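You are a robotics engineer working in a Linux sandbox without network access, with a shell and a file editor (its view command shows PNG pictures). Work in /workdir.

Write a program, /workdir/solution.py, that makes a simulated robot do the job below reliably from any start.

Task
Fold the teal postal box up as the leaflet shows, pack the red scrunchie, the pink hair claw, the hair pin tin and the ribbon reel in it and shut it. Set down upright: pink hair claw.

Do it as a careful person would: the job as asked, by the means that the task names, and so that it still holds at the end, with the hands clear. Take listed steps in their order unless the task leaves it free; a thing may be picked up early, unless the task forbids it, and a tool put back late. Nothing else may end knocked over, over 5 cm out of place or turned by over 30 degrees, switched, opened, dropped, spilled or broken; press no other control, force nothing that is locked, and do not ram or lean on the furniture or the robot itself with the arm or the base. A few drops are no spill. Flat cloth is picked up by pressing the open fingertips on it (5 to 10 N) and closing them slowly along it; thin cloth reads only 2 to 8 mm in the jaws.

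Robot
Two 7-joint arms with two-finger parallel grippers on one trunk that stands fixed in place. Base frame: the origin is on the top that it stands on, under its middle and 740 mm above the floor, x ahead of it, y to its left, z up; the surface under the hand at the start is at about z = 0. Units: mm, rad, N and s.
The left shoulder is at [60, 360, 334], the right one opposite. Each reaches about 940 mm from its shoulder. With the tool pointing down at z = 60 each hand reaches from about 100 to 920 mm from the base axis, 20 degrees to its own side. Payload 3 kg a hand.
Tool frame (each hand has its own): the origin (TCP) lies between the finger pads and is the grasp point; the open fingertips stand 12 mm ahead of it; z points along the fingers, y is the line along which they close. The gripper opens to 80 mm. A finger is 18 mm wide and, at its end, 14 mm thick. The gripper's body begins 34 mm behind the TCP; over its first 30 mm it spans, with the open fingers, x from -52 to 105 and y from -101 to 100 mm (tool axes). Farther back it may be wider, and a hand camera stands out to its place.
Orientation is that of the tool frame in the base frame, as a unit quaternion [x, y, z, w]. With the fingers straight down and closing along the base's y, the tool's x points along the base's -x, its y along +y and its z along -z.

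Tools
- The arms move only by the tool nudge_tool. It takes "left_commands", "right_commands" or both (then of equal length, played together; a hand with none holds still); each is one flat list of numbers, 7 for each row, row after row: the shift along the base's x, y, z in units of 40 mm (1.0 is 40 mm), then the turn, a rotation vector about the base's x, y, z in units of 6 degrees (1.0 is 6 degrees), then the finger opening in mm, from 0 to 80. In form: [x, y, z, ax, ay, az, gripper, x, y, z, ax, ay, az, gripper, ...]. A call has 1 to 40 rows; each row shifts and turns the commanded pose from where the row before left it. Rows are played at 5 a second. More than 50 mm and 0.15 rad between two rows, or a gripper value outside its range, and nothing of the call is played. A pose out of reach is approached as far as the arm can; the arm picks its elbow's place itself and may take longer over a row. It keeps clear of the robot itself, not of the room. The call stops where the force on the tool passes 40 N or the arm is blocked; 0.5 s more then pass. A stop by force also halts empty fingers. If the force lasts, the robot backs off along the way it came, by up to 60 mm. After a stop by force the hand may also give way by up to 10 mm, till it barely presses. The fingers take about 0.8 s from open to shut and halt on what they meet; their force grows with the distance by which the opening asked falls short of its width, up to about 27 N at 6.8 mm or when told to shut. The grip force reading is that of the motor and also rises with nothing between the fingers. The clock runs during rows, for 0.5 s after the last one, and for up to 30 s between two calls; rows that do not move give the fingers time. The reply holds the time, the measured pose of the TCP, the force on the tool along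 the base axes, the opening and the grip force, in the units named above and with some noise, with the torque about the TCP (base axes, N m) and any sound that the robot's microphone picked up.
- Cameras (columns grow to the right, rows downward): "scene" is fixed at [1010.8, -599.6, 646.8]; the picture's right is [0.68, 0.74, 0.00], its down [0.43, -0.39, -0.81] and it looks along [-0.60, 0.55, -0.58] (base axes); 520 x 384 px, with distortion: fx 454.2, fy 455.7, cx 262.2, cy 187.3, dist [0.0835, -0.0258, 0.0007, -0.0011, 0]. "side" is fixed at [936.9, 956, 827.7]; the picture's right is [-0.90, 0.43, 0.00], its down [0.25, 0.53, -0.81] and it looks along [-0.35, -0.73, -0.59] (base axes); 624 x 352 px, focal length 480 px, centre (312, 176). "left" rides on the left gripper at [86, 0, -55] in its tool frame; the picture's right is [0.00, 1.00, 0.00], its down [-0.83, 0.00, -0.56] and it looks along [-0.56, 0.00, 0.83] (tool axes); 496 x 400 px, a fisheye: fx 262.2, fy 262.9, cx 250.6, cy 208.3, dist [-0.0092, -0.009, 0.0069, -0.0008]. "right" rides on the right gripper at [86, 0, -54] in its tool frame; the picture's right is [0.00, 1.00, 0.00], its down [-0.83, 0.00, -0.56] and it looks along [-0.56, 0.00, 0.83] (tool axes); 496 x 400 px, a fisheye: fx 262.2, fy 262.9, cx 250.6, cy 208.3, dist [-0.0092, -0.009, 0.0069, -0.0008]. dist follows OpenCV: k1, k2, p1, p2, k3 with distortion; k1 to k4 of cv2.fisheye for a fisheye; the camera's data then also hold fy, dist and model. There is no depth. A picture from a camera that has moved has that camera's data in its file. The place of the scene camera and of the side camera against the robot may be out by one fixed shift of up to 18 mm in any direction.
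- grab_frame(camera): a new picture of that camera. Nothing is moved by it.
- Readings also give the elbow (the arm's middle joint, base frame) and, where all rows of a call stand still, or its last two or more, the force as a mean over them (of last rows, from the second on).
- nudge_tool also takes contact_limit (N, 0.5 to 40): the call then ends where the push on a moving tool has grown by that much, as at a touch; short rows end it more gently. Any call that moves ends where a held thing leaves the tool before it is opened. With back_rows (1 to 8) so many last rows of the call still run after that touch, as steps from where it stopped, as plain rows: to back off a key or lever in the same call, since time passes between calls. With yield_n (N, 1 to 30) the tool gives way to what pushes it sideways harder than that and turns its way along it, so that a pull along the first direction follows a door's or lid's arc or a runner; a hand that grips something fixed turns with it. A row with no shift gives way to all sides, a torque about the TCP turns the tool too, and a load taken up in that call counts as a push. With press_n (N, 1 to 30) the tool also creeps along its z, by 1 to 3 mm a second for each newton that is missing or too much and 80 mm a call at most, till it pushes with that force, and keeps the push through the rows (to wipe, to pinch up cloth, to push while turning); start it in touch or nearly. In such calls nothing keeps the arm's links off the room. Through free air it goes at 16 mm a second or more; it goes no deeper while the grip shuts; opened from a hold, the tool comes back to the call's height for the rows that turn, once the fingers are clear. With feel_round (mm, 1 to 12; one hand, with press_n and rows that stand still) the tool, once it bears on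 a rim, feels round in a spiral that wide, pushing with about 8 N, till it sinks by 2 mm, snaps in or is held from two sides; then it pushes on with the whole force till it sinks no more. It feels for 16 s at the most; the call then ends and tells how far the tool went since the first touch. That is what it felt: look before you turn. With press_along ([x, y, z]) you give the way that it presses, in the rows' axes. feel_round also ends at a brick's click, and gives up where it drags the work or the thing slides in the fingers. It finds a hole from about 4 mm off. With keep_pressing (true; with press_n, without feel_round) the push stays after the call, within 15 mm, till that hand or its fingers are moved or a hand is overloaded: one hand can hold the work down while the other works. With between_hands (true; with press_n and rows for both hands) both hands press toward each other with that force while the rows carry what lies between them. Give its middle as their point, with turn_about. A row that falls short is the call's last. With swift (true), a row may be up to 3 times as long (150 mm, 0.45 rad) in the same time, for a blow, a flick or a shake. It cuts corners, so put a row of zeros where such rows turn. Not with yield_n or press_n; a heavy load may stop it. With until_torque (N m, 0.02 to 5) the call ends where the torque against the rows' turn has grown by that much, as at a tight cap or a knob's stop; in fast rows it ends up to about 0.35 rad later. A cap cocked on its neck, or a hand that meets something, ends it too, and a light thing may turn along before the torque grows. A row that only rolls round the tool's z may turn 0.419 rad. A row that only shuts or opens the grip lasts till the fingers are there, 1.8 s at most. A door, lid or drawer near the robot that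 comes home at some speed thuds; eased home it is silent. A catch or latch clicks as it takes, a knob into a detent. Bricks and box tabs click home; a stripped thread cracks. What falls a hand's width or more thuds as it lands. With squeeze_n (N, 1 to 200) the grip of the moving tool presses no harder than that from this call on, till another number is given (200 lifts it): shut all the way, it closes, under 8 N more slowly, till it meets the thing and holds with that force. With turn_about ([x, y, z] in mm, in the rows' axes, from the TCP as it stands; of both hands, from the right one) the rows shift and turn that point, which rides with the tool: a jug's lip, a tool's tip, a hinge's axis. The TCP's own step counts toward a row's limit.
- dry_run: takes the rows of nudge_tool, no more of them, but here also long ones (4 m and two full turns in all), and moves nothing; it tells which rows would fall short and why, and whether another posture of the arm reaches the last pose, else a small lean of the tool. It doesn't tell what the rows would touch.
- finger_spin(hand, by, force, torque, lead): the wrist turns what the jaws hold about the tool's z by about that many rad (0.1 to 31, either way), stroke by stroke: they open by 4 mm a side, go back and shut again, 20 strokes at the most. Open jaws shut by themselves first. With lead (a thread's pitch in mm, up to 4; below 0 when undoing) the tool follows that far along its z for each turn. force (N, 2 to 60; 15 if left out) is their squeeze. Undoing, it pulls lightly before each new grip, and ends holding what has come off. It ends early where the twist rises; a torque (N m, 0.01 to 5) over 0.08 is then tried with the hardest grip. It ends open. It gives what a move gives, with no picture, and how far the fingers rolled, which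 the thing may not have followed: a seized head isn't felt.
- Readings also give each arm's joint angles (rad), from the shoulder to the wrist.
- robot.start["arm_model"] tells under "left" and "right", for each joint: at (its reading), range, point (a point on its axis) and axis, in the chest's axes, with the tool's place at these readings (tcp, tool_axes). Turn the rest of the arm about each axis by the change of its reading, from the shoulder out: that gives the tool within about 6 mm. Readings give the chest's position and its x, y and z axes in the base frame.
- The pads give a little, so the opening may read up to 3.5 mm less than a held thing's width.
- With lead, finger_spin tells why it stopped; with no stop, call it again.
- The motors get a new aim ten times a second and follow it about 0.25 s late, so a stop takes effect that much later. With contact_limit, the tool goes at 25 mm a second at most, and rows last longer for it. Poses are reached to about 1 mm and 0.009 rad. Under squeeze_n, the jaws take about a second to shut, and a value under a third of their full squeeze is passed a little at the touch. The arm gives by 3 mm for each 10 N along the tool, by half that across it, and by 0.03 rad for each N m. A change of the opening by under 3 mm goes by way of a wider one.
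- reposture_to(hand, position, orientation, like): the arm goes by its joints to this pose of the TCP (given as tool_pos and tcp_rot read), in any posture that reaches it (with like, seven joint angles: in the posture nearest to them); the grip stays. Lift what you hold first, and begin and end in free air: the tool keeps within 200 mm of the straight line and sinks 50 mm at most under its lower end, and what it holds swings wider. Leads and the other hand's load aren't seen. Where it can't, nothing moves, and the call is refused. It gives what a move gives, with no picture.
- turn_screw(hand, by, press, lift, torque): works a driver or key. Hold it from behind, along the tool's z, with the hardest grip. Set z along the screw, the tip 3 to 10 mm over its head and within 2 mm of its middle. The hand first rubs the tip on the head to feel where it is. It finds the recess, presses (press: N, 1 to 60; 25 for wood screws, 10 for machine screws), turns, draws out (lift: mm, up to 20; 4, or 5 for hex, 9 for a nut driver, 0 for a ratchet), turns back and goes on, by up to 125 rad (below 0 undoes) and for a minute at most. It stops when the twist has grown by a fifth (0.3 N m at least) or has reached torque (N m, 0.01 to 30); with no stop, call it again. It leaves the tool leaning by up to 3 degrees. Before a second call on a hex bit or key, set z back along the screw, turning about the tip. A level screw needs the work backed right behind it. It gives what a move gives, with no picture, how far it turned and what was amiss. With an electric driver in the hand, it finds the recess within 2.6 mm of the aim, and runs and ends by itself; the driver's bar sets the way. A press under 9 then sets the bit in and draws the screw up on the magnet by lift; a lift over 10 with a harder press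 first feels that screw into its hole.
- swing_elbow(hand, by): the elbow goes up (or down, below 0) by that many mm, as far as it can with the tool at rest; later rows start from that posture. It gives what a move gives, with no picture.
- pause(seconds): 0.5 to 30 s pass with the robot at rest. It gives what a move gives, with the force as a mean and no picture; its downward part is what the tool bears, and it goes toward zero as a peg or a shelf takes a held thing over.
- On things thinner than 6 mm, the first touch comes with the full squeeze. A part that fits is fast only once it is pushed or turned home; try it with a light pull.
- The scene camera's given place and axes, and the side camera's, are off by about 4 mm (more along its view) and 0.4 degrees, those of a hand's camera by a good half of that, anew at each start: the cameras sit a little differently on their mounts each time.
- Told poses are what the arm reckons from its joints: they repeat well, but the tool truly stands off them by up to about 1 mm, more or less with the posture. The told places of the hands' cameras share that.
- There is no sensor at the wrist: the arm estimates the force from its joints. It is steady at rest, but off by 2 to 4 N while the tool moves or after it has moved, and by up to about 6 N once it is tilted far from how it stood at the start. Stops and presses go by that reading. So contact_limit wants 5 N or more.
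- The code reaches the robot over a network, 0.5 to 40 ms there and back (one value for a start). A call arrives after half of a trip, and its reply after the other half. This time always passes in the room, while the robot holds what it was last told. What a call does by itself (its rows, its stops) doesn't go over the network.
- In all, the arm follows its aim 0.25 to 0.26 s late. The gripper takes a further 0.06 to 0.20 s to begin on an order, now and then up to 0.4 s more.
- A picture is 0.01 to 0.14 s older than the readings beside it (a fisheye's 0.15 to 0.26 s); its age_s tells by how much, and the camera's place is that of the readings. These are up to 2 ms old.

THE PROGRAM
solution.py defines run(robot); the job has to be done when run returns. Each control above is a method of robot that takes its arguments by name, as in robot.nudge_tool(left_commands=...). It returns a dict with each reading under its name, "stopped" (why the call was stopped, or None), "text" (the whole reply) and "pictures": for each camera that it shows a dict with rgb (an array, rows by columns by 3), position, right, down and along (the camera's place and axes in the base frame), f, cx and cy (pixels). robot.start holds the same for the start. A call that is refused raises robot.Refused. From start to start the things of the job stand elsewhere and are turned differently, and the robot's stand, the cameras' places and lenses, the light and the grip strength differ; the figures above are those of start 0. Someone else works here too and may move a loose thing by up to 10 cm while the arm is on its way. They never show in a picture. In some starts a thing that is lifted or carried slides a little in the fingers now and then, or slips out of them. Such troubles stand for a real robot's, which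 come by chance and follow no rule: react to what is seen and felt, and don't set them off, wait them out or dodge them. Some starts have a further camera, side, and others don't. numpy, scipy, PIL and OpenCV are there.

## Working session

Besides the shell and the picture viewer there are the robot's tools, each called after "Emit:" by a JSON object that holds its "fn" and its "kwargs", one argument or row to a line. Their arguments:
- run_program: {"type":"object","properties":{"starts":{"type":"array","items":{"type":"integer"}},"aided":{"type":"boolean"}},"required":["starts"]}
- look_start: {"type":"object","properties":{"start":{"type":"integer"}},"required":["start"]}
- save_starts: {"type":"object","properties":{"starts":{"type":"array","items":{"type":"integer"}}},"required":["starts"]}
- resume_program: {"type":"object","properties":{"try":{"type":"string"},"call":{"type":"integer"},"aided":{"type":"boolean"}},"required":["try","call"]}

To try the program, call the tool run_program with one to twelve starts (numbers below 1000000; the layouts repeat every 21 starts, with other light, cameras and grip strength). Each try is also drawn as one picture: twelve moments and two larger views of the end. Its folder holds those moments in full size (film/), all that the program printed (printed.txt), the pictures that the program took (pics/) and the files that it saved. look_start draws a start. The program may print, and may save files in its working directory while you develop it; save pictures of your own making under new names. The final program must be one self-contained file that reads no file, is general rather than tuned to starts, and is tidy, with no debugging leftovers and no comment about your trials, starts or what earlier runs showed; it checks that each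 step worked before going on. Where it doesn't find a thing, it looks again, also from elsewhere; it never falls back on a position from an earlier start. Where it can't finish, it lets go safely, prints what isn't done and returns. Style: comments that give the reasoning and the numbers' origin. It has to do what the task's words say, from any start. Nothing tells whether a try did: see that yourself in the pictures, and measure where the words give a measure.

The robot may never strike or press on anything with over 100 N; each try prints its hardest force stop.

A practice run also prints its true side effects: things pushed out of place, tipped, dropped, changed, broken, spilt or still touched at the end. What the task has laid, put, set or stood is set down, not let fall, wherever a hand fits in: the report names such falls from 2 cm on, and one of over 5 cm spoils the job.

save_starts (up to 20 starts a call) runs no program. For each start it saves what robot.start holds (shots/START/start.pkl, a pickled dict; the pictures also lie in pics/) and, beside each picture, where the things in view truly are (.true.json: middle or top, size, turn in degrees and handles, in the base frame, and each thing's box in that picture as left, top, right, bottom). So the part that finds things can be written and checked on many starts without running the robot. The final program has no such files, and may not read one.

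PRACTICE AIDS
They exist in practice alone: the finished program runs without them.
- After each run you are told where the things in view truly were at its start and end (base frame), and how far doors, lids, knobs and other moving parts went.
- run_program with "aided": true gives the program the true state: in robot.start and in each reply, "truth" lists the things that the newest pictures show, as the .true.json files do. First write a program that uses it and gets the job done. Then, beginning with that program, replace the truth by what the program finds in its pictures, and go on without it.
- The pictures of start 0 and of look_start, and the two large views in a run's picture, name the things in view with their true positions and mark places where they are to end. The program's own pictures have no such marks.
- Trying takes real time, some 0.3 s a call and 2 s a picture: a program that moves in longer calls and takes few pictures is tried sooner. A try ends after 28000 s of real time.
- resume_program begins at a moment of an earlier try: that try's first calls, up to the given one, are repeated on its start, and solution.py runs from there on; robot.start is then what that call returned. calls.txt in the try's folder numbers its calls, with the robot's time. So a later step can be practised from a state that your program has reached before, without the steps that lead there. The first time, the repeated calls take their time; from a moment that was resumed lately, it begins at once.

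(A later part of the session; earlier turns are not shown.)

Emit:
{"fn": "run_program", "kwargs": {
  "starts": [6,61,100,108,109,110,111,112,113,115],
  "aided": true
}}

```text
start 6: the program ran to its end; ended at 1003 s after 514 calls; force stops 3, the hardest at 40 N; side effects: post box lid is still touched; picture: runs/103_start6/film.png
truly, at the start (base frame, mm): teal postal box middle [65.0, -174.0, 2.0], turned -175.0 degrees; red scrunchie middle [98.0, 132.0, 14.0], its own corners [[76.0, 148.0, 14.0], [79.0, 112.0, 13.0], [122.0, 114.0, 13.0], [121.0, 148.0, 14.0]], 72% lying open; teal postal box inside top [66.0, -176.0, 3.0], turned -175.0 degrees; pink hair claw middle [98.0, 214.0, 19.0], turned -90.0 degrees; hair pin tin middle [188.0, 214.0, 14.0], turned -90.0 degrees; ribbon reel middle [188.0, 132.0, 15.0], turned -90.0 degrees; box leaflet middle [408.0, -185.0, 133.0], turned -81.0 degrees
truly, at the end (base frame, mm): teal postal box middle [89.0, -147.0, 2.0], turned -179.0 degrees; red scrunchie middle [54.0, -186.0, 12.0], its own corners [[67.0, -160.0, 13.0], [31.0, -170.0, 13.0], [41.0, -213.0, 12.0], [74.0, -205.0, 13.0]], 71% lying open; teal postal box inside top [89.0, -148.0, 3.0], turned -179.0 degrees; pink hair claw middle [57.0, -108.0, 18.0], turned -44.0 degrees; hair pin tin middle [126.0, -107.0, 13.0], turned 177.0 degrees; ribbon reel middle [128.0, -180.0, 14.0], turned -83.0 degrees; teal postal box lid middle [90.0, -152.0, 47.0], turned to 92.9 degrees (shut 90.0, open 0.0); teal postal box left lid wing middle [175.0, -148.0, 28.0], turned to 93.3 degrees (shut 90.0, open 0.0); teal postal box left side middle [181.0, -145.0, 26.0], turned to 89.6 degrees (shut 90.0, open 0.0); teal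 postal box left front ear middle [150.0, -52.0, 26.0], turned to 89.6 degrees (shut 90.0, open 0.0); teal postal box wall top middle [87.0, -53.0, 51.0], turned to 88.7 degrees (shut 90.0, open 0.0); teal postal box left back ear middle [155.0, -238.0, 26.0], turned to 90.7 degrees (shut 90.0, open 0.0); teal postal box lid flap middle [88.0, -61.0, 24.0], turned to 87.1 degrees (shut 90.0, open 0.0); teal postal box inner wall middle [88.0, -57.0, 27.0], turned to 90.5 degrees (shut 90.0, open 0.0); teal postal box front wall middle [87.0, -50.0, 26.0], turned to 89.4 degrees (shut 90.0, open 0.0); teal postal box back wall middle [91.0, -244.0, 26.0], turned to 89.2 degrees (shut 90.0, open 0.0)
truly, parts that move: teal postal box left side turns from 90 (shut) to 0 (open) degrees: 0 at the start, -0.2 to 142.3 on the way, 89.6 at the end; teal postal box left back ear turns from 90 (shut) to 0 (open) degrees: 0 at the start, -17.3 to 161.5 on the way, 90.7 at the end; teal postal box left front ear turns from 90 (shut) to 0 (open) degrees: -0 at the start, -17.4 to 147.5 on the way, 89.6 at the end; teal postal box left lid wing turns from 90 (shut) to 0 (open) degrees: 0 at the start, 0 to 156.7 on the way, 93.3 at the end; teal postal box back wall turns from 90 (shut) to 0 (open) degrees: -0 at the start, -1.2 to 90.4 on the way, 89.2 at the end; teal postal box front wall turns from 90 (shut) to 0 (open) degrees: -0 at the start, -0 to 90.6 on the way, 89.4 at the end; teal postal box wall top turns from 90 (shut) to 0 (open) degrees: -0 at the start, -0.3 to 97.8 on the way, 88.7 at the end; teal postal box inner wall turns from 90 (shut) to 0 (open) degrees: 0 at the start, 0 to 108.8 on the way, 90.5 at the end
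raising the near side: the fingers found no firm edge
moving the box from the leaflet's place: the arm can: row 1 (row 1: the arm would meet the other arm; short by 9.0 mm and 0.0 rad)
moving the box from the leaflet's place: the arm can: row 1 (row 1: the arm would meet the other arm; short by 33.0 mm and 0.0 rad)
moving the box from the leaflet's place: the arm can: row 1 (row 1: the arm would meet the other arm; short by 33.0 mm and 0.0 rad)
moving the box from the leaflet's place: the arm can: row 1 (row 1: the arm would meet the other arm; short by 33.0 mm and 0.0 rad)
moving the box from the leaflet's place: the arm can: row 1 (row 1: the arm would meet the other arm; short by 33.0 mm and 0.0 rad)
moving the box from the leaflet's place: the arm can: row 1 (row 1: the arm would meet the other arm; short by 33.0 mm and 0.0 rad)
moving the box from the leaflet's place: the arm can: row 1 (row 1: the arm would meet the other arm; short by 33.0 mm and 0.0 rad)
moving the box from the leaflet's place: the arm can: row 1 (row 1: the arm would meet the other arm; short by 33.0 mm and 0.0 rad)
FAILED moving the box from the leaflet's place did not work

start 61: the program ran to its end; ended at 972 s after 438 calls; force stops 1, the hardest at 40 N; side effects: none; picture: runs/103_start61/film.png
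truly, at the start (base frame, mm): teal postal box middle [490.0, -102.0, 2.0], turned 48.0 degrees; red scrunchie middle [670.0, -343.0, 14.0], its own corners [[698.0, -348.0, 14.0], [678.0, -317.0, 13.0], [641.0, -339.0, 13.0], [657.0, -369.0, 14.0]], 73% lying open; teal postal box inside top [489.0, -101.0, 3.0], turned 48.0 degrees; pink hair claw middle [708.0, -416.0, 19.0], turned 118.0 degrees; hair pin tin middle [628.0, -458.0, 14.0], turned 118.0 degrees; ribbon reel middle [590.0, -385.0, 15.0], turned 118.0 degrees; teal postal box right side middle [567.0, -16.0, 2.0], turned to 0.0 degrees (shut 90.0, open 0.0); teal postal box front wall middle [580.0, -183.0, 2.0], turned to -0.0 degrees (shut 90.0, open 0.0); teal postal box right front ear middle [658.0, -98.0, 2.0], turned to -0.0 degrees (shut 90.0, open 0.0); teal postal box wall top middle [601.0, -202.0, 2.0], turned to -0.0 degrees (shut 90.0, open 0.0); teal postal box inner wall middle [621.0, -220.0, 2.0], turned to 0.0 degrees (shut 90.0, open 0.0); teal postal box left side middle [412.0, -189.0, 2.0], turned to 0.0 degrees (shut 90.0, open 0.0); teal postal box back wall middle [400.0, -21.0, 2.0], turned to -0.0 degrees (shut 90.0, open 0.0); teal postal box right back ear middle [477.0, 65.0, 2.0], turned to 0.0 degrees (shut 90.0, open 0.0); teal postal box left front ear middle [504.0, -270.0, 2.0], turned to -0.0 degrees (shut 90.0, open 0.0); teal postal box left back ear middle [323.0, -108.0, 2.0], turned to 0.0 degrees (shut 90.0, open 0.0)
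truly, at the end (base frame, mm): teal postal box middle [527.0, -131.0, 2.0], turned 13.0 degrees; red scrunchie middle [574.0, -162.0, 12.0], its own corners [[586.0, -137.0, 13.0], [551.0, -147.0, 12.0], [562.0, -189.0, 12.0], [595.0, -182.0, 12.0]], 72% lying open; teal postal box inside top [527.0, -129.0, 3.0], turned 13.0 degrees; pink hair claw middle [501.0, -176.0, 18.0], turned 58.0 degrees; hair pin tin middle [488.0, -107.0, 13.0], turned -134.0 degrees; ribbon reel middle [556.0, -95.0, 14.0], turned 105.0 degrees; teal postal box lid middle [526.0, -125.0, 47.0], turned to 93.5 degrees (shut 90.0, open 0.0); teal postal box wall top middle [548.0, -222.0, 51.0], turned to 86.7 degrees (shut 90.0, open 0.0); teal postal box left lid wing middle [443.0, -146.0, 28.0], turned to 94.3 degrees (shut 90.0, open 0.0); teal postal box right lid wing middle [610.0, -108.0, 28.0], turned to 93.3 degrees (shut 90.0, open 0.0); teal postal box inner wall middle [547.0, -218.0, 27.0], turned to 92.4 degrees (shut 90.0, open 0.0); teal postal box lid flap middle [546.0, -214.0, 24.0], turned to 86.4 degrees (shut 90.0, open 0.0); teal postal box left side middle [438.0, -151.0, 26.0], turned to 89.9 degrees (shut 90.0, open 0.0); teal postal box right side middle [617.0, -111.0, 26.0], turned to 89.6 degrees (shut 90.0, open 0.0); teal postal box front wall middle [549.0, -225.0, 26.0], turned to 89.4 degrees (shut 90.0, open 0.0); teal postal box back wall middle [506.0, -36.0, 26.0], turned to 88.5 degrees (shut 90.0, open 0.0)
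truly, parts that move: teal postal box right side turns from 90 (shut) to 0 (open) degrees: 0 at the start, 0 to 139.4 on the way, 89.6 at the end; teal postal box front wall turns from 90 (shut) to 0 (open) degrees: -0 at the start, -1.8 to 90.7 on the way, 89.4 at the end; teal postal box right front ear turns from 90 (shut) to 0 (open) degrees: -0 at the start, -0.5 to 147.8 on the way, 89.6 at the end; teal postal box wall top turns from 90 (shut) to 0 (open) degrees: -0 at the start, -0.3 to 89.7 on the way, 86.7 at the end; teal postal box inner wall turns from 90 (shut) to 0 (open) degrees: 0 at the start, 0 to 123.6 on the way, 92.4 at the end; teal postal box left side turns from 90 (shut) to 0 (open) degrees: 0 at the start, 0 to 139 on the way, 89.9 at the end; teal postal box back wall turns from 90 (shut) to 0 (open) degrees: -0 at the start, -0.5 to 88.5 on the way, 88.5 at the end; teal postal box right back ear turns from 90 (shut) to 0 (open) degrees: 0 at the start, -10.1 to 161.3 on the way, 93.2 at the end

start 100: the program ran to its end; ended at 972 s after 460 calls; force stops 2, the hardest at 40 N; side effects: none; picture: runs/103_start100/film.png
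truly, at the start (base frame, mm): teal postal box middle [52.0, -193.0, 2.0], turned 178.0 degrees; red scrunchie middle [56.0, 104.0, 14.0], its own corners [[34.0, 121.0, 14.0], [36.0, 85.0, 13.0], [80.0, 87.0, 13.0], [79.0, 120.0, 14.0]], 71% lying open; teal postal box inside top [52.0, -195.0, 3.0], turned 178.0 degrees; pink hair claw middle [57.0, 186.0, 19.0], turned -91.0 degrees; hair pin tin middle [147.0, 185.0, 14.0], turned -91.0 degrees; ribbon reel middle [146.0, 103.0, 15.0], turned -91.0 degrees; box leaflet middle [390.0, -84.0, 133.0], turned -106.0 degrees
truly, at the end (base frame, mm): teal postal box middle [428.0, -491.0, 2.0], turned -180.0 degrees; red scrunchie middle [391.0, -528.0, 12.0], its own corners [[403.0, -503.0, 13.0], [368.0, -513.0, 13.0], [378.0, -555.0, 12.0], [411.0, -547.0, 12.0]], 70% lying open; teal postal box inside top [428.0, -493.0, 3.0], turned -180.0 degrees; pink hair claw middle [393.0, -451.0, 18.0], turned -44.0 degrees; hair pin tin middle [463.0, -453.0, 13.0], turned -175.0 degrees; ribbon reel middle [465.0, -522.0, 14.0], turned -66.0 degrees; box leaflet middle [391.0, -82.0, 133.0], turned -106.0 degrees; teal postal box wall top middle [427.0, -397.0, 51.0], turned to 89.3 degrees (shut 90.0, open 0.0); teal postal box left front ear middle [490.0, -397.0, 26.0], turned to 89.6 degrees (shut 90.0, open 0.0); teal postal box front wall middle [427.0, -394.0, 26.0], turned to 89.4 degrees (shut 90.0, open 0.0); teal postal box inner wall middle [427.0, -401.0, 27.0], turned to 89.9 degrees (shut 90.0, open 0.0)
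truly, parts that move: teal postal box left front ear turns from 90 (shut) to 0 (open) degrees: -0 at the start, -11.7 to 147.7 on the way, 89.6 at the end; teal postal box left side turns from 90 (shut) to 0 (open) degrees: 0 at the start, -0.2 to 140.2 on the way, 89.7 at the end; teal postal box left back ear turns from 90 (shut) to 0 (open) degrees: 0 at the start, -11.7 to 162.4 on the way, 93.6 at the end; teal postal box back wall turns from 90 (shut) to 0 (open) degrees: -0 at the start, -1.4 to 89.1 on the way, 87.6 at the end; teal postal box front wall turns from 90 (shut) to 0 (open) degrees: -0 at the start, -1.7 to 90.6 on the way, 89.4 at the end; teal postal box wall top turns from 90 (shut) to 0 (open) degrees: -0 at the start, -0.2 to 97.5 on the way, 89.3 at the end; teal postal box inner wall turns from 90 (shut) to 0 (open) degrees: 0 at the start, 0 to 107.6 on the way, 89.9 at the end; teal postal box left lid wing turns from 90 (shut) to 0 (open) degrees: 0 at the start, 0 to 157.2 on the way, 93.3 at the end

start 108: the program ran to its end; ended at 886 s after 417 calls; force stops 4, the hardest at 40 N; side effects: none; picture: runs/103_start108/film.png
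truly, at the start (base frame, mm): teal postal box middle [458.0, 33.0, 2.0], turned -3.0 degrees; red scrunchie middle [471.0, -222.0, 14.0], its own corners [[495.0, -237.0, 14.0], [489.0, -201.0, 13.0], [445.0, -207.0, 13.0], [449.0, -241.0, 14.0]], 72% lying open; teal postal box inside top [459.0, 35.0, 3.0], turned -3.0 degrees; pink hair claw middle [478.0, -304.0, 19.0], turned 95.0 degrees; hair pin tin middle [388.0, -312.0, 14.0], turned 95.0 degrees; ribbon reel middle [381.0, -231.0, 15.0], turned 95.0 degrees; teal postal box right side middle [574.0, 27.0, 2.0], turned to 0.0 degrees (shut 90.0, open 0.0); teal postal box right back ear middle [581.0, 147.0, 2.0], turned to 0.0 degrees (shut 90.0, open 0.0); teal postal box back wall middle [465.0, 154.0, 2.0], turned to -0.0 degrees (shut 90.0, open 0.0); teal postal box right front ear middle [567.0, -96.0, 2.0], turned to -0.0 degrees (shut 90.0, open 0.0); teal postal box front wall middle [452.0, -88.0, 2.0], turned to -0.0 degrees (shut 90.0, open 0.0); teal postal box right lid wing middle [578.0, 267.0, 2.0], turned to 0.0 degrees (shut 90.0, open 0.0); teal postal box wall top middle [450.0, -116.0, 2.0], turned to -0.0 degrees (shut 90.0, open 0.0); teal postal box left side middle [342.0, 40.0, 2.0], turned to 0.0 degrees (shut 90.0, open 0.0); teal postal box lid middle [472.0, 270.0, 2.0], turned to 0.0 degrees (shut 90.0, open 0.0); teal postal box left back ear middle [350.0, 160.0, 2.0], turned to 0.0 degrees (shut 90.0, open 0.0)
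truly, at the end (base frame, mm): teal postal box middle [531.0, -10.0, 2.0], turned 2.0 degrees; red scrunchie middle [571.0, -52.0, 12.0], its own corners [[592.0, -34.0, 13.0], [556.0, -28.0, 12.0], [549.0, -72.0, 12.0], [582.0, -78.0, 12.0]], 71% lying open; teal postal box inside top [531.0, -8.0, 3.0], turned 2.0 degrees; pink hair claw middle [497.0, -53.0, 18.0], turned 48.0 degrees; hair pin tin middle [494.0, 24.0, 13.0], turned -178.0 degrees; ribbon reel middle [567.0, 25.0, 14.0], turned 82.0 degrees; teal postal box lid middle [531.0, -3.0, 49.0], turned to 93.2 degrees (shut 90.0, open 0.0); teal postal box wall top middle [534.0, -103.0, 51.0], turned to 89.4 degrees (shut 90.0, open 0.0); teal postal box right lid wing middle [617.0, -3.0, 29.0], turned to 93.7 degrees (shut 90.0, open 0.0); teal postal box lid flap middle [534.0, -95.0, 27.0], turned to 86.6 degrees (shut 90.0, open 0.0); teal postal box left lid wing middle [445.0, -9.0, 29.0], turned to 94.4 degrees (shut 90.0, open 0.0); teal postal box inner wall middle [534.0, -99.0, 26.0], turned to 89.7 degrees (shut 90.0, open 0.0); teal postal box right side middle [623.0, -7.0, 26.0], turned to 89.7 degrees (shut 90.0, open 0.0); teal postal box front wall middle [534.0, -107.0, 26.0], turned to 89.4 degrees (shut 90.0, open 0.0); teal postal box left side middle [440.0, -13.0, 26.0], turned to 91.3 degrees (shut 90.0, open 0.0); teal postal box back wall middle [528.0, 88.0, 26.0], turned to 87.9 degrees (shut 90.0, open 0.0)
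truly, parts that move: teal postal box right side turns from 90 (shut) to 0 (open) degrees: 0 at the start, 0 to 140.5 on the way, 89.7 at the end; teal postal box right back ear turns from 90 (shut) to 0 (open) degrees: 0 at the start, -12.4 to 165.9 on the way, 93.3 at the end; teal postal box back wall turns from 90 (shut) to 0 (open) degrees: -0 at the start, -1.7 to 87.9 on the way, 87.9 at the end; teal postal box right front ear turns from 90 (shut) to 0 (open) degrees: -0 at the start, -12.4 to 146.5 on the way, 89.6 at the end; teal postal box front wall turns from 90 (shut) to 0 (open) degrees: -0 at the start, -0.1 to 90.6 on the way, 89.4 at the end; teal postal box right lid wing turns from 90 (shut) to 0 (open) degrees: 0 at the start, 0 to 157.2 on the way, 93.7 at the end; teal postal box wall top turns from 90 (shut) to 0 (open) degrees: -0 at the start, -0.3 to 97.3 on the way, 89.4 at the end; teal postal box left side turns from 90 (shut) to 0 (open) degrees: 0 at the start, 0 to 138.7 on the way, 91.3 at the end
raising the near side: stopped in row 2 (right hand): the force on the tool passed its limit at 40 N (the readings are from after the stop); the commanded pose is now the measured one

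start 109: the program ran to its end; ended at 899 s after 431 calls; force stops 1, the hardest at 40 N; side effects: none; picture: runs/103_start109/film.png
truly, at the start (base frame, mm): teal postal box middle [526.0, 61.0, 2.0], turned 5.0 degrees; red scrunchie middle [495.0, -223.0, 14.0], its own corners [[517.0, -240.0, 14.0], [516.0, -204.0, 13.0], [472.0, -204.0, 13.0], [471.0, -238.0, 14.0]], 73% lying open; teal postal box inside top [526.0, 63.0, 3.0], turned 5.0 degrees; pink hair claw middle [491.0, -305.0, 19.0], turned 87.0 degrees; hair pin tin middle [401.0, -301.0, 14.0], turned 87.0 degrees; ribbon reel middle [405.0, -219.0, 15.0], turned 87.0 degrees; teal postal box right side middle [642.0, 71.0, 2.0], turned to 0.0 degrees (shut 90.0, open 0.0); teal postal box right front ear middle [652.0, -51.0, 2.0], turned to -0.0 degrees (shut 90.0, open 0.0); order tray middle [448.0, -262.0, 6.0], turned 87.0 degrees; teal postal box front wall middle [536.0, -60.0, 2.0], turned to -0.0 degrees (shut 90.0, open 0.0); teal postal box wall top middle [539.0, -87.0, 2.0], turned to -0.0 degrees (shut 90.0, open 0.0); teal postal box right back ear middle [632.0, 191.0, 2.0], turned to 0.0 degrees (shut 90.0, open 0.0); teal postal box inner wall middle [541.0, -115.0, 2.0], turned to 0.0 degrees (shut 90.0, open 0.0); teal postal box back wall middle [516.0, 182.0, 2.0], turned to -0.0 degrees (shut 90.0, open 0.0); teal postal box left side middle [411.0, 52.0, 2.0], turned to 0.0 degrees (shut 90.0, open 0.0); teal postal box left front ear middle [421.0, -70.0, 2.0], turned to -0.0 degrees (shut 90.0, open 0.0)
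truly, at the end (base frame, mm): teal postal box middle [517.0, -11.0, 2.0], turned -2.0 degrees; red scrunchie middle [554.0, -54.0, 12.0], its own corners [[577.0, -39.0, 13.0], [542.0, -28.0, 12.0], [529.0, -70.0, 12.0], [561.0, -81.0, 12.0]], 70% lying open; teal postal box inside top [517.0, -10.0, 3.0], turned -2.0 degrees; pink hair claw middle [479.0, -49.0, 18.0], turned 43.0 degrees; hair pin tin middle [485.0, 23.0, 13.0], turned 163.0 degrees; ribbon reel middle [553.0, 22.0, 14.0], turned 80.0 degrees; teal postal box lid middle [517.0, -5.0, 47.0], turned to 94.1 degrees (shut 90.0, open 0.0); teal postal box wall top middle [514.0, -105.0, 51.0], turned to 89.3 degrees (shut 90.0, open 0.0); teal postal box left lid wing middle [432.0, -5.0, 28.0], turned to 94.1 degrees (shut 90.0, open 0.0); teal postal box right lid wing middle [603.0, -10.0, 28.0], turned to 92.6 degrees (shut 90.0, open 0.0); teal postal box inner wall middle [514.0, -101.0, 27.0], turned to 89.9 degrees (shut 90.0, open 0.0); teal postal box lid flap middle [515.0, -97.0, 24.0], turned to 85.7 degrees (shut 90.0, open 0.0); teal postal box right side middle [608.0, -14.0, 26.0], turned to 90.7 degrees (shut 90.0, open 0.0); teal postal box front wall middle [514.0, -108.0, 26.0], turned to 89.4 degrees (shut 90.0, open 0.0); teal postal box left side middle [425.0, -9.0, 26.0], turned to 89.8 degrees (shut 90.0, open 0.0); teal postal box back wall middle [520.0, 86.0, 26.0], turned to 87.9 degrees (shut 90.0, open 0.0)
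truly, parts that move: teal postal box right side turns from 90 (shut) to 0 (open) degrees: 0 at the start, 0 to 144.3 on the way, 90.7 at the end; teal postal box right front ear turns from 90 (shut) to 0 (open) degrees: -0 at the start, -22.9 to 147.4 on the way, 89.6 at the end; teal postal box front wall turns from 90 (shut) to 0 (open) degrees: -0 at the start, -1.6 to 90.6 on the way, 89.4 at the end; teal postal box wall top turns from 90 (shut) to 0 (open) degrees: -0 at the start, -0.3 to 95.9 on the way, 89.3 at the end; teal postal box right back ear turns from 90 (shut) to 0 (open) degrees: 0 at the start, -22.9 to 161 on the way, 92.8 at the end; teal postal box inner wall turns from 90 (shut) to 0 (open) degrees: 0 at the start, 0 to 110.7 on the way, 89.9 at the end; teal postal box back wall turns from 90 (shut) to 0 (open) degrees: -0 at the start, -0.7 to 87.9 on the way, 87.9 at the end; teal postal box left side turns from 90 (shut) to 0 (open) degrees: 0 at the start, 0 to 139.9 on the way, 89.8 at the end
raising the far side: the fingers found no firm edge
raising the far side: the fingers found no firm edge
packing the hair pin tin: the fingers closed on nothing

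start 110: the program ran to its end; ended at 839 s after 403 calls; force stops 5, the hardest at 40 N; side effects: none; picture: runs/103_start110/film.png
truly, at the start (base frame, mm): teal postal box middle [462.0, 61.0, 2.0], turned 10.0 degrees; red scrunchie middle [485.0, -225.0, 14.0], its own corners [[508.0, -242.0, 14.0], [505.0, -206.0, 13.0], [461.0, -208.0, 13.0], [462.0, -242.0, 14.0]], 72% lying open; teal postal box inside top [462.0, 62.0, 3.0], turned 10.0 degrees; pink hair claw middle [485.0, -307.0, 19.0], turned 90.0 degrees; hair pin tin middle [395.0, -307.0, 14.0], turned 90.0 degrees; ribbon reel middle [395.0, -225.0, 15.0], turned 90.0 degrees; teal postal box front wall middle [484.0, -59.0, 2.0], turned to -0.0 degrees (shut 90.0, open 0.0); teal postal box right front ear middle [598.0, -39.0, 2.0], turned to -0.0 degrees (shut 90.0, open 0.0); teal postal box right side middle [576.0, 82.0, 2.0], turned to 0.0 degrees (shut 90.0, open 0.0); teal postal box wall top middle [489.0, -86.0, 2.0], turned to -0.0 degrees (shut 90.0, open 0.0); teal postal box inner wall middle [494.0, -113.0, 2.0], turned to 0.0 degrees (shut 90.0, open 0.0); teal postal box left front ear middle [370.0, -81.0, 2.0], turned to -0.0 degrees (shut 90.0, open 0.0); teal postal box left side middle [348.0, 39.0, 2.0], turned to 0.0 degrees (shut 90.0, open 0.0); teal postal box back wall middle [440.0, 180.0, 2.0], turned to -0.0 degrees (shut 90.0, open 0.0); teal postal box right back ear middle [554.0, 200.0, 2.0], turned to 0.0 degrees (shut 90.0, open 0.0); teal postal box left back ear middle [326.0, 158.0, 2.0], turned to 0.0 degrees (shut 90.0, open 0.0)
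truly, at the end (base frame, mm): teal postal box middle [536.0, 2.0, 2.0], turned 4.0 degrees; red scrunchie middle [576.0, -38.0, 12.0], its own corners [[597.0, -21.0, 13.0], [562.0, -14.0, 12.0], [553.0, -57.0, 12.0], [586.0, -64.0, 12.0]], 71% lying open; teal postal box inside top [536.0, 4.0, 3.0], turned 4.0 degrees; pink hair claw middle [503.0, -40.0, 18.0], turned 50.0 degrees; hair pin tin middle [499.0, 33.0, 13.0], turned 179.0 degrees; ribbon reel middle [570.0, 40.0, 14.0], turned 78.0 degrees; teal postal box lid middle [536.0, 9.0, 48.0], turned to 93.8 degrees (shut 90.0, open 0.0); teal postal box wall top middle [542.0, -91.0, 51.0], turned to 89.4 degrees (shut 90.0, open 0.0); teal postal box left lid wing middle [451.0, 1.0, 28.0], turned to 96.3 degrees (shut 90.0, open 0.0); teal postal box right lid wing middle [622.0, 12.0, 28.0], turned to 91.8 degrees (shut 90.0, open 0.0); teal postal box inner wall middle [542.0, -87.0, 27.0], turned to 89.8 degrees (shut 90.0, open 0.0); teal postal box lid flap middle [542.0, -83.0, 25.0], turned to 86.0 degrees (shut 90.0, open 0.0); teal postal box left side middle [445.0, -4.0, 26.0], turned to 90.5 degrees (shut 90.0, open 0.0); teal postal box right side middle [627.0, 8.0, 26.0], turned to 90.2 degrees (shut 90.0, open 0.0); teal postal box front wall middle [542.0, -94.0, 26.0], turned to 89.4 degrees (shut 90.0, open 0.0); teal postal box back wall middle [530.0, 100.0, 26.0], turned to 87.9 degrees (shut 90.0, open 0.0)
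truly, parts that move: teal postal box front wall turns from 90 (shut) to 0 (open) degrees: -0 at the start, -1.4 to 90.6 on the way, 89.4 at the end; teal postal box right front ear turns from 90 (shut) to 0 (open) degrees: -0 at the start, -19 to 146.8 on the way, 89.6 at the end; teal postal box right side turns from 90 (shut) to 0 (open) degrees: 0 at the start, 0 to 143 on the way, 90.2 at the end; teal postal box wall top turns from 90 (shut) to 0 (open) degrees: -0 at the start, -0.2 to 96.5 on the way, 89.4 at the end; teal postal box inner wall turns from 90 (shut) to 0 (open) degrees: 0 at the start, 0 to 106.4 on the way, 89.8 at the end; teal postal box left front ear turns from 90 (shut) to 0 (open) degrees: -0 at the start, -10.6 to 147.2 on the way, 89.6 at the end; teal postal box left side turns from 90 (shut) to 0 (open) degrees: 0 at the start, 0 to 139.6 on the way, 90.5 at the end; teal postal box back wall turns from 90 (shut) to 0 (open) degrees: -0 at the start, -0.6 to 87.9 on the way, 87.9 at the end
raising the near side: stopped in row 4 (left hand): the force on the tool passed its limit at 40 N (the readings are from after the stop); the commanded pose is now the measured one

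start 111: the program ran to its end; ended at 1002 s after 511 calls; force stops 1, the hardest at 40 N; side effects: post box front is still touched; post box lid is still touched; picture: runs/103_start111/film.png
truly, at the start (base frame, mm): teal postal box middle [65.0, -174.0, 2.0], turned -175.0 degrees; red scrunchie middle [99.0, 132.0, 14.0], its own corners [[76.0, 148.0, 14.0], [79.0, 112.0, 13.0], [122.0, 114.0, 13.0], [121.0, 148.0, 14.0]], 72% lying open; teal postal box inside top [66.0, -176.0, 3.0], turned -175.0 degrees; pink hair claw middle [99.0, 214.0, 19.0], turned -90.0 degrees; hair pin tin middle [189.0, 214.0, 14.0], turned -90.0 degrees; ribbon reel middle [189.0, 132.0, 15.0], turned -90.0 degrees; box leaflet middle [408.0, -185.0, 133.0], turned -81.0 degrees
truly, at the end (base frame, mm): teal postal box middle [94.0, -145.0, 2.0], turned -178.0 degrees; red scrunchie middle [61.0, -183.0, 12.0], its own corners [[77.0, -160.0, 13.0], [41.0, -164.0, 13.0], [43.0, -208.0, 12.0], [77.0, -206.0, 13.0]], 73% lying open; teal postal box inside top [94.0, -146.0, 3.0], turned -178.0 degrees; pink hair claw middle [61.0, -105.0, 18.0], turned -43.0 degrees; hair pin tin middle [132.0, -105.0, 13.0], turned -168.0 degrees; ribbon reel middle [133.0, -174.0, 14.0], turned -82.0 degrees; teal postal box lid middle [94.0, -150.0, 47.0], turned to 92.7 degrees (shut 90.0, open 0.0); teal postal box left lid wing middle [181.0, -144.0, 28.0], turned to 91.5 degrees (shut 90.0, open 0.0); teal postal box left side middle [186.0, -141.0, 26.0], turned to 89.6 degrees (shut 90.0, open 0.0); teal postal box left front ear middle [153.0, -49.0, 26.0], turned to 89.6 degrees (shut 90.0, open 0.0); teal postal box wall top middle [90.0, -51.0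, 51.0], turned to 89.5 degrees (shut 90.0, open 0.0); teal postal box lid flap middle [91.0, -59.0, 24.0], turned to 87.4 degrees (shut 90.0, open 0.0); teal postal box inner wall middle [90.0, -55.0, 26.0], turned to 89.7 degrees (shut 90.0, open 0.0); teal postal box front wall middle [90.0, -48.0, 26.0], turned to 89.4 degrees (shut 90.0, open 0.0); teal postal box back wall middle [98.0, -241.0, 26.0], turned to 89.4 degrees (shut 90.0, open 0.0); teal postal box right lid wing middle [8.0, -151.0, 28.0], turned to 92.9 degrees (shut 90.0, open 0.0)
truly, parts that move: left window handle turns from 0 (shut) to 90 (open) degrees: 0 at the start, 0 to 0 on the way, 0 at the end; teal postal box left side turns from 90 (shut) to 0 (open) degrees: 0 at the start, -0.2 to 139.3 on the way, 89.6 at the end; teal postal box left back ear turns from 90 (shut) to 0 (open) degrees: 0 at the start, -9.9 to 163.2 on the way, 90.1 at the end; teal postal box left front ear turns from 90 (shut) to 0 (open) degrees: -0 at the start, -9.9 to 147.2 on the way, 89.6 at the end; teal postal box left lid wing turns from 90 (shut) to 0 (open) degrees: 0 at the start, 0 to 153.8 on the way, 91.5 at the end; teal postal box back wall turns from 90 (shut) to 0 (open) degrees: -0 at the start, -1 to 90.5 on the way, 89.4 at the end; teal postal box front wall turns from 90 (shut) to 0 (open) degrees: -0 at the start, -0.2 to 90.5 on the way, 89.4 at the end; teal postal box wall top turns from 90 (shut) to 0 (open) degrees: -0 at the start, -0.3 to 97.7 on the way, 89.5 at the end
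packing the hair pin tin: the fingers closed on nothing
moving the box from the leaflet's place: the arm can: row 1 (row 1: the arm would meet the other arm; short by 9.0 mm and 0.0 rad)
moving the box from the leaflet's place: the arm can: row 1 (row 1: the arm would meet the other arm; short by 33.0 mm and 0.0 rad)
moving the box from the leaflet's place: the arm can: row 1 (row 1: the arm would meet the other arm; short by 33.0 mm and 0.0 rad)
moving the box from the leaflet's place: the arm can: row 1 (row 1: the arm would meet the other arm; short by 33.0 mm and 0.0 rad)
moving the box from the leaflet's place: the arm can: row 1 (row 1: the arm would meet the other arm; short by 33.0 mm and 0.0 rad)
moving the box from the leaflet's place: the arm can: row 1 (row 1: the arm would meet the other arm; short by 33.0 mm and 0.0 rad)
moving the box from the leaflet's place: the arm can: row 1 (row 1: the arm would meet the other arm; short by 33.0 mm and 0.0 rad)
moving the box from the leaflet's place: the arm can: row 1 (row 1: the arm would meet the other arm; short by 33.0 mm and 0.0 rad)
FAILED moving the box from the leaflet's place did not work

start 112: the program ran to its end; ended at 974 s after 455 calls; force stops 2, the hardest at 40 N; side effects: none; picture: runs/103_start112/film.png
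truly, at the start (base frame, mm): teal postal box middle [178.0, -178.0, 2.0], turned 171.0 degrees; red scrunchie middle [98.0, 129.0, 14.0], its own corners [[73.0, 143.0, 14.0], [81.0, 107.0, 13.0], [124.0, 116.0, 13.0], [118.0, 149.0, 14.0]], 72% lying open; teal postal box inside top [178.0, -180.0, 3.0], turned 171.0 degrees; pink hair claw middle [86.0, 211.0, 19.0], turned -82.0 degrees; hair pin tin middle [175.0, 223.0, 14.0], turned -82.0 degrees; ribbon reel middle [187.0, 142.0, 15.0], turned -82.0 degrees; box leaflet middle [484.0, -72.0, 133.0], turned -85.0 degrees; teal postal box left front ear middle [312.0, -76.0, 2.0], turned to -0.0 degrees (shut 90.0, open 0.0); teal postal box left side middle [293.0, -197.0, 2.0], turned to 0.0 degrees (shut 90.0, open 0.0)
truly, at the end (base frame, mm): teal postal box middle [217.0, -71.0, 2.0], turned 180.0 degrees; red scrunchie middle [181.0, -108.0, 12.0], its own corners [[193.0, -82.0, 13.0], [158.0, -93.0, 13.0], [169.0, -135.0, 12.0], [201.0, -127.0, 13.0]], 71% lying open; teal postal box inside top [217.0, -73.0, 3.0], turned 180.0 degrees; pink hair claw middle [181.0, -30.0, 18.0], turned -47.0 degrees; hair pin tin middle [252.0, -35.0, 13.0], turned -167.0 degrees; ribbon reel middle [253.0, -102.0, 14.0], turned -77.0 degrees; box leaflet middle [484.0, -71.0, 133.0], turned -85.0 degrees
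truly, parts that move: teal postal box left front ear turns from 90 (shut) to 0 (open) degrees: -0 at the start, -11.9 to 148 on the way, 89.6 at the end; teal postal box left side turns from 90 (shut) to 0 (open) degrees: 0 at the start, -0.1 to 140.3 on the way, 89.7 at the end; teal postal box left lid wing turns from 90 (shut) to 0 (open) degrees: 0 at the start, 0 to 158 on the way, 94.1 at the end; teal postal box wall top turns from 90 (shut) to 0 (open) degrees: -0 at the start, -0.2 to 87.7 on the way, 85 at the end; teal postal box inner wall turns from 90 (shut) to 0 (open) degrees: 0 at the start, 0 to 125.1 on the way, 94.1 at the end; teal postal box front wall turns from 90 (shut) to 0 (open) degrees: -0 at the start, -0.7 to 90.6 on the way, 89.4 at the end; teal postal box left back ear turns from 90 (shut) to 0 (open) degrees: 0 at the start, -11.9 to 161 on the way, 92 at the end; teal postal box back wall turns from 90 (shut) to 0 (open) degrees: -0 at the start, -0.6 to 87.9 on the way, 87.8 at the end

start 113: the program ran to its end; ended at 811 s after 383 calls; force stops 0; side effects: none; picture: runs/103_start113/film.png
truly, at the start (base frame, mm): teal postal box middle [536.0, 65.0, 2.0], turned -48.0 degrees; red scrunchie middle [340.0, -91.0, 14.0], its own corners [[344.0, -119.0, 14.0], [368.0, -91.0, 13.0], [336.0, -62.0, 13.0], [312.0, -87.0, 14.0]], 70% lying open; teal postal box inside top [537.0, 66.0, 3.0], turned -48.0 degrees; pink hair claw middle [282.0, -149.0, 19.0], turned 45.0 degrees; hair pin tin middle [219.0, -86.0, 14.0], turned 45.0 degrees; ribbon reel middle [276.0, -28.0, 15.0], turned 45.0 degrees; teal postal box left back ear middle [549.0, 232.0, 2.0], turned to 0.0 degrees (shut 90.0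, open 0.0); teal postal box right front ear middle [522.0, -103.0, 2.0], turned to -0.0 degrees (shut 90.0, open 0.0); teal postal box back wall middle [626.0, 146.0, 2.0], turned to -0.0 degrees (shut 90.0, open 0.0); teal postal box left side middle [459.0, 152.0, 2.0], turned to 0.0 degrees (shut 90.0, open 0.0); teal postal box inner wall middle [404.0, -52.0, 2.0], turned to 0.0 degrees (shut 90.0, open 0.0); teal postal box left lid wing middle [645.0, 305.0, 2.0], turned to 0.0 degrees (shut 90.0, open 0.0); teal postal box wall top middle [425.0, -34.0, 2.0], turned to -0.0 degrees (shut 90.0, open 0.0); teal postal box lid middle [713.0, 223.0, 2.0], turned to 0.0 degrees (shut 90.0, open 0.0); teal postal box front wall middle [445.0, -15.0, 2.0], turned to -0.0 degrees (shut 90.0, open 0.0); teal postal box right back ear middle [703.0, 59.0, 2.0], turned to 0.0 degrees (shut 90.0, open 0.0)
truly, at the end (base frame, mm): teal postal box middle [524.0, 39.0, 2.0], turned -8.0 degrees; red scrunchie middle [555.0, -6.0, 12.0], its own corners [[576.0, -26.0, 13.0], [578.0, 10.0, 13.0], [534.0, 15.0, 12.0], [531.0, -19.0, 13.0]], 71% lying open; teal postal box inside top [525.0, 40.0, 3.0], turned -8.0 degrees; pink hair claw middle [484.0, 5.0, 18.0], turned 37.0 degrees; hair pin tin middle [493.0, 77.0, 13.0], turned 61.0 degrees; ribbon reel middle [565.0, 68.0, 14.0], turned -8.0 degrees; teal postal box lid middle [525.0, 45.0, 48.0], turned to 93.7 degrees (shut 90.0, open 0.0); teal postal box wall top middle [511.0, -54.0, 51.0], turned to 89.9 degrees (shut 90.0, open 0.0); teal postal box left lid wing middle [440.0, 55.0, 29.0], turned to 93.6 degrees (shut 90.0, open 0.0); teal postal box right lid wing middle [609.0, 30.0, 29.0], turned to 94.4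 degrees (shut 90.0, open 0.0); teal postal box lid flap middle [512.0, -46.0, 25.0], turned to 86.1 degrees (shut 90.0, open 0.0); teal postal box inner wall middle [511.0, -50.0, 26.0], turned to 89.3 degrees (shut 90.0, open 0.0); teal postal box left side middle [434.0, 52.0, 26.0], turned to 91.1 degrees (shut 90.0, open 0.0); teal postal box front wall middle [510.0, -57.0, 26.0], turned to 89.4 degrees (shut 90.0, open 0.0); teal postal box right side middle [615.0, 25.0, 26.0], turned to 89.7 degrees (shut 90.0, open 0.0); teal postal box back wall middle [539.0, 135.0, 26.0], turned to 87.8 degrees (shut 90.0, open 0.0)
truly, parts that move: teal postal box left back ear turns from 90 (shut) to 0 (open) degrees: 0 at the start, -8.3 to 161.9 on the way, 93.1 at the end; teal postal box right front ear turns from 90 (shut) to 0 (open) degrees: -0 at the start, -14.7 to 148.1 on the way, 89.6 at the end; teal postal box back wall turns from 90 (shut) to 0 (open) degrees: -0 at the start, -1.4 to 87.8 on the way, 87.8 at the end; teal postal box left side turns from 90 (shut) to 0 (open) degrees: 0 at the start, 0 to 139.1 on the way, 91.1 at the end; teal postal box inner wall turns from 90 (shut) to 0 (open) degrees: 0 at the start, 0 to 109.8 on the way, 89.3 at the end; teal postal box left lid wing turns from 90 (shut) to 0 (open) degrees: 0 at the start, 0 to 157.1 on the way, 93.6 at the end; teal postal box wall top turns from 90 (shut) to 0 (open) degrees: -0 at the start, -0.4 to 98.1 on the way, 89.9 at the end; teal postal box lid turns from 90 (shut) to 0 (open) degrees: 0 at the start, -0.1 to 93.7 on the way, 93.7 at the end

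start 115: the program ran to its end; ended at 1008 s after 496 calls; force stops 3, the hardest at 40 N; side effects: none; picture: runs/103_start115/film.png
truly, at the start (base frame, mm): teal postal box middle [173.0, -111.0, 2.0], turned -165.0 degrees; red scrunchie middle [118.0, 146.0, 14.0], its own corners [[93.0, 159.0, 14.0], [101.0, 123.0, 13.0], [144.0, 132.0, 13.0], [138.0, 166.0, 14.0]], 71% lying open; teal postal box inside top [174.0, -113.0, 3.0], turned -165.0 degrees; pink hair claw middle [105.0, 227.0, 19.0], turned -81.0 degrees; hair pin tin middle [194.0, 240.0, 14.0], turned -81.0 degrees; ribbon reel middle [207.0, 159.0, 15.0], turned -81.0 degrees; box leaflet middle [445.0, -103.0, 133.0], turned -79.0 degrees; teal postal box left front ear middle [255.0, 37.0, 2.0], turned to -0.0 degrees (shut 90.0, open 0.0); teal postal box left side middle [286.0, -82.0, 2.0], turned to 0.0 degrees (shut 90.0, open 0.0); teal postal box left back ear middle [316.0, -199.0, 2.0], turned to 0.0 degrees (shut 90.0, open 0.0); teal postal box front wall middle [143.0, 6.0, 2.0], turned to -0.0 degrees (shut 90.0, open 0.0); teal postal box wall top middle [136.0, 33.0, 2.0], turned to -0.0 degrees (shut 90.0, open 0.0); teal postal box inner wall middle [129.0, 60.0, 2.0], turned to 0.0 degrees (shut 90.0, open 0.0); order tray middle [156.0, 193.0, 6.0], turned -81.0 degrees; teal postal box back wall middle [204.0, -229.0, 2.0], turned to -0.0 degrees (shut 90.0, open 0.0); teal postal box left lid wing middle [337.0, -317.0, 2.0], turned to 0.0 degrees (shut 90.0, open 0.0)
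truly, at the end (base frame, mm): teal postal box middle [162.0, -83.0, 2.0], turned 180.0 degrees; red scrunchie middle [126.0, -120.0, 12.0], its own corners [[140.0, -95.0, 13.0], [104.0, -103.0, 13.0], [111.0, -146.0, 12.0], [145.0, -140.0, 13.0]], 73% lying open; teal postal box inside top [162.0, -85.0, 3.0], turned 180.0 degrees; pink hair claw middle [129.0, -44.0, 18.0], turned -47.0 degrees; ribbon reel middle [200.0, -116.0, 14.0], turned -75.0 degrees; box leaflet middle [445.0, -103.0, 133.0], turned -79.0 degrees
truly, parts that move: teal postal box left front ear turns from 90 (shut) to 0 (open) degrees: -0 at the start, -14.9 to 147.8 on the way, 89.6 at the end; teal postal box left side turns from 90 (shut) to 0 (open) degrees: 0 at the start, -0.1 to 141.7 on the way, 89.7 at the end; teal postal box left back ear turns from 90 (shut) to 0 (open) degrees: 0 at the start, -14.8 to 162.7 on the way, 91.6 at the end; teal postal box front wall turns from 90 (shut) to 0 (open) degrees: -0 at the start, -0.1 to 90.6 on the way, 89.4 at the end; teal postal box wall top turns from 90 (shut) to 0 (open) degrees: -0 at the start, -0.3 to 97.9 on the way, 89.9 at the end; teal postal box inner wall turns from 90 (shut) to 0 (open) degrees: 0 at the start, 0 to 109.7 on the way, 89.3 at the end; teal postal box back wall turns from 90 (shut) to 0 (open) degrees: -0 at the start, -0.7 to 88.2 on the way, 87.8 at the end; teal postal box left lid wing turns from 90 (shut) to 0 (open) degrees: 0 at the start, 0 to 157.6 on the way, 93.9 at the end
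raising the far side: the fingers found no firm edge
```

```bash
cd /workdir; sh dev/odd
```

```text
== 103_start100
  STOP 97 row 4 (left hand): limit at 40 N
  STOP 271 row 9 (right hand): limit at 40 N
  #460 t972 end real 1300 box 428 -491 0.1 LS90 RS91 LFE90 RFE90 LBE94 RBE93 FW89 WT89 IW90 BW87 LID94 LW93 RW93 FL85 
  share 0.62 err 4.5 extra: {'claw': 2}
== 103_start108
  STOP 70 row 4 (right hand): limit at 40 N
  STOP 78 row 2 (right hand): limit at 40 N
  STOP 136 row 6 (right hand): limit at 40 N
  STOP 169 row 3 (right hand): limit at 40 N
  #417 t885 end real 1260 box 531 -10 1.8 LS91 RS90 LFE90 RFE90 LBE94 RBE93 FW89 WT89 IW90 BW88 LID93 LW94 RW94 FL87 
  share 0.63 err 4.3 extra: {'bring_blank': 1, 'insist': 1}
== 103_start109
  PRINT raising the far side: the fingers found no firm edge
  PRINT raising the far side: the fingers found no firm edge
  STOP 128 row 6 (left hand): limit at 40 N
  PRINT packing the hair pin tin: the fingers closed on nothing
  #357 t766 hair pin tin [-104.7 -226.8] moved 64 err [0.7 2.7] z 14.0 tilt 0
  #431 t898 end real 1211 box 517 -11 -1.7 LS90 RS91 LFE90 RFE90 LBE92 RBE93 FW89 WT89 IW90 BW88 LID94 LW94 RW93 FL86 
  share 0.61 err 5.5 extra: {'insist': 3, 'pack': 1, 'tin': 1}
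== 103_start110
  STOP 37 row 2 (left hand): limit at 40 N
  STOP 65 row 2 (right hand): limit at 40 N
  STOP 71 row 4 (left hand): limit at 40 N
  STOP 89 row 3 (right hand): limit at 40 N
  STOP 91 row 2 (right hand): limit at 40 N
  TXT 98 left hand row 10 (row 10: the arm would meet the robot's body; short by 3.0 mm and 0.0 rad)
  #403 t838 end real 1216 box 536 2 3.7 LS90 RS90 LFE90 RFE90 LBE93 RBE93 FW89 WT89 IW90 BW88 LID94 LW96 RW92 FL86 
  share 0.60 err 4.6 extra: {'insist': 1}
== 103_start111
  STOP 119 row 6 (right hand): limit at 40 N
  PRINT packing the hair pin tin: the fingers closed on nothing
  #361 t791 hair pin tin [-295.9 -157. ] moved 32 err [-1.   0.8] z 14.0 tilt 0
  TXT 461 left hand row 37 (row 37: the arm would meet the robot's body; short by 4.0 mm and 0.0 rad)
  STOP 462 row 1 (left hand): the arm was blocked (hand on something outside)
  TXT 462 left hand row 1 (row 1: the arm would meet the other arm; short by 6.0 mm and 0.0 rad)
  TXT 462 the right upper arm leant on something, up to 6 N
  TXT 463 left hand row 1 (row 1: the arm would meet the other arm; short by 9.0 mm and 0.0 rad)
  TXT 463 the right upper arm leant on something, up to 6 N
  PRINT moving the box from the leaflet's place: the arm can: row 1 (row 1: the arm would meet the other arm; short by 9.0 mm and 0.0 rad)
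  TXT 464 the left wrist leant on something, up to 11 N
  TXT 465 the left wrist leant on something, up to 10 N
  PRINT moving the box from the leaflet's place: the arm can: row 1 (row 1: the arm would meet the other arm; short by 33.0 mm and 0.0 rad)
  STOP 476 row 3 (right hand): the arm was blocked (upper arm on the other arm)
  STOP 483 row 2 (left hand): the arm was blocked (hand on the other arm)
  PRINT FAILED moving the box from the leaflet's place did not work
  #511 t1002 end real 1354 box 94 -145 2.3 LS90 RS91 LFE90 RFE90 LBE90 RBE94 FW89 WT90 IW90 BW89 LID93 LW92 RW93 FL87 
  share 0.53 err 4.9 extra: {'bring_blank': 1, 'pack': 1, 'tin': 1, 'insist': 8, 'claw': 2}
== 103_start112
  STOP 88 row 11 (left hand): limit at 40 N
  STOP 94 row 4 (right hand): limit at 40 N
  #455 t974 end real 1367 box 217 -71 -0.1 LS90 RS90 LFE90 RFE90 LBE92 RBE93 FW89 WT85 IW94 BW88 LID94 LW94 RW93 FL86 
  share 0.62 err 4.0 extra: {'claw': 2}
== 103_start113
  #383 t811 end real 1169 box 524 39 -8.4 LS91 RS90 LFE90 RFE90 LBE93 RBE92 FW89 WT90 IW89 BW88 LID94 LW94 RW94 FL86 
  share 0.64 err 4.5 extra: {'tow': 1}
== 103_start115
  PRINT raising the far side: the fingers found no firm edge
  STOP 67 row 2 (right hand): limit at 40 N
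  STOP 106 row 7 (right hand): limit at 40 N
  STOP 152 row 6 (left hand): limit at 40 N
  #496 t1007 end real 1412 box 162 -83 -0.4 LS90 RS91 LFE90 RFE90 LBE92 RBE93 FW89 WT90 IW89 BW88 LID94 LW94 RW94 FL86 
  share 0.63 err 5.0 extra: {'bring_blank': 1, 'insist': 1, 'claw': 2}
== 103_start6
  STOP 91 row 3 (right hand): limit at 40 N
  STOP 94 row 4 (left hand): limit at 40 N
  PRINT raising the near side: the fingers found no firm edge
  STOP 101 row 3 (left hand): limit at 40 N
  TXT 125 right hand row 9 (row 9: the arm would meet the robot's body; short by 2.0 mm and 0.0 rad)
  STOP 466 row 1 (left hand): the arm was blocked (hand on something outside)
  TXT 466 left hand row 1 (row 1: the arm would meet the other arm; short by 6.0 mm and 0.0 rad)
  TXT 466 the right upper arm leant on something, up to 9 N
  TXT 467 left hand row 1 (row 1: the arm would meet the other arm; short by 9.0 mm and 0.0 rad)
  TXT 467 the right upper arm leant on something, up to 9 N
  PRINT moving the box from the leaflet's place: the arm can: row 1 (row 1: the arm would meet the other arm; short by 9.0 mm and 0.0 rad)
  PRINT moving the box from the leaflet's place: the arm can: row 1 (row 1: the arm would meet the other arm; short by 33.0 mm and 0.0 rad)
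  STOP 481 row 2 (right hand): the arm was blocked (upper arm on the other arm)
  TXT 487 the left wrist leant on something, up to 7 N
  STOP 506 row 3 (left hand): the arm was blocked (hand on the other arm)
  TXT 512 the left wrist leant on something, up to 6 N
  PRINT FAILED moving the box from the leaflet's place did not work
  #514 t1003 end real 1400 box 89 -147 1.1 LS90 RS91 LFE90 RFE90 LBE91 RBE93 FW89 WT89 IW90 BW89 LID93 LW93 RW94 FL87 
  share 0.54 err 7.2 extra: {'insist': 8, 'claw': 2}
== 103_start61
  STOP 141 row 6 (left hand): limit at 40 N
  #438 t971 end real 1336 box 527 -131 12.8 LS90 RS90 LFE90 RFE90 LBE93 RBE93 FW89 WT87 IW92 BW88 LID94 LW94 RW93 FL86 
  share 0.62 err 4.6 extra: {'tow': 1}
```

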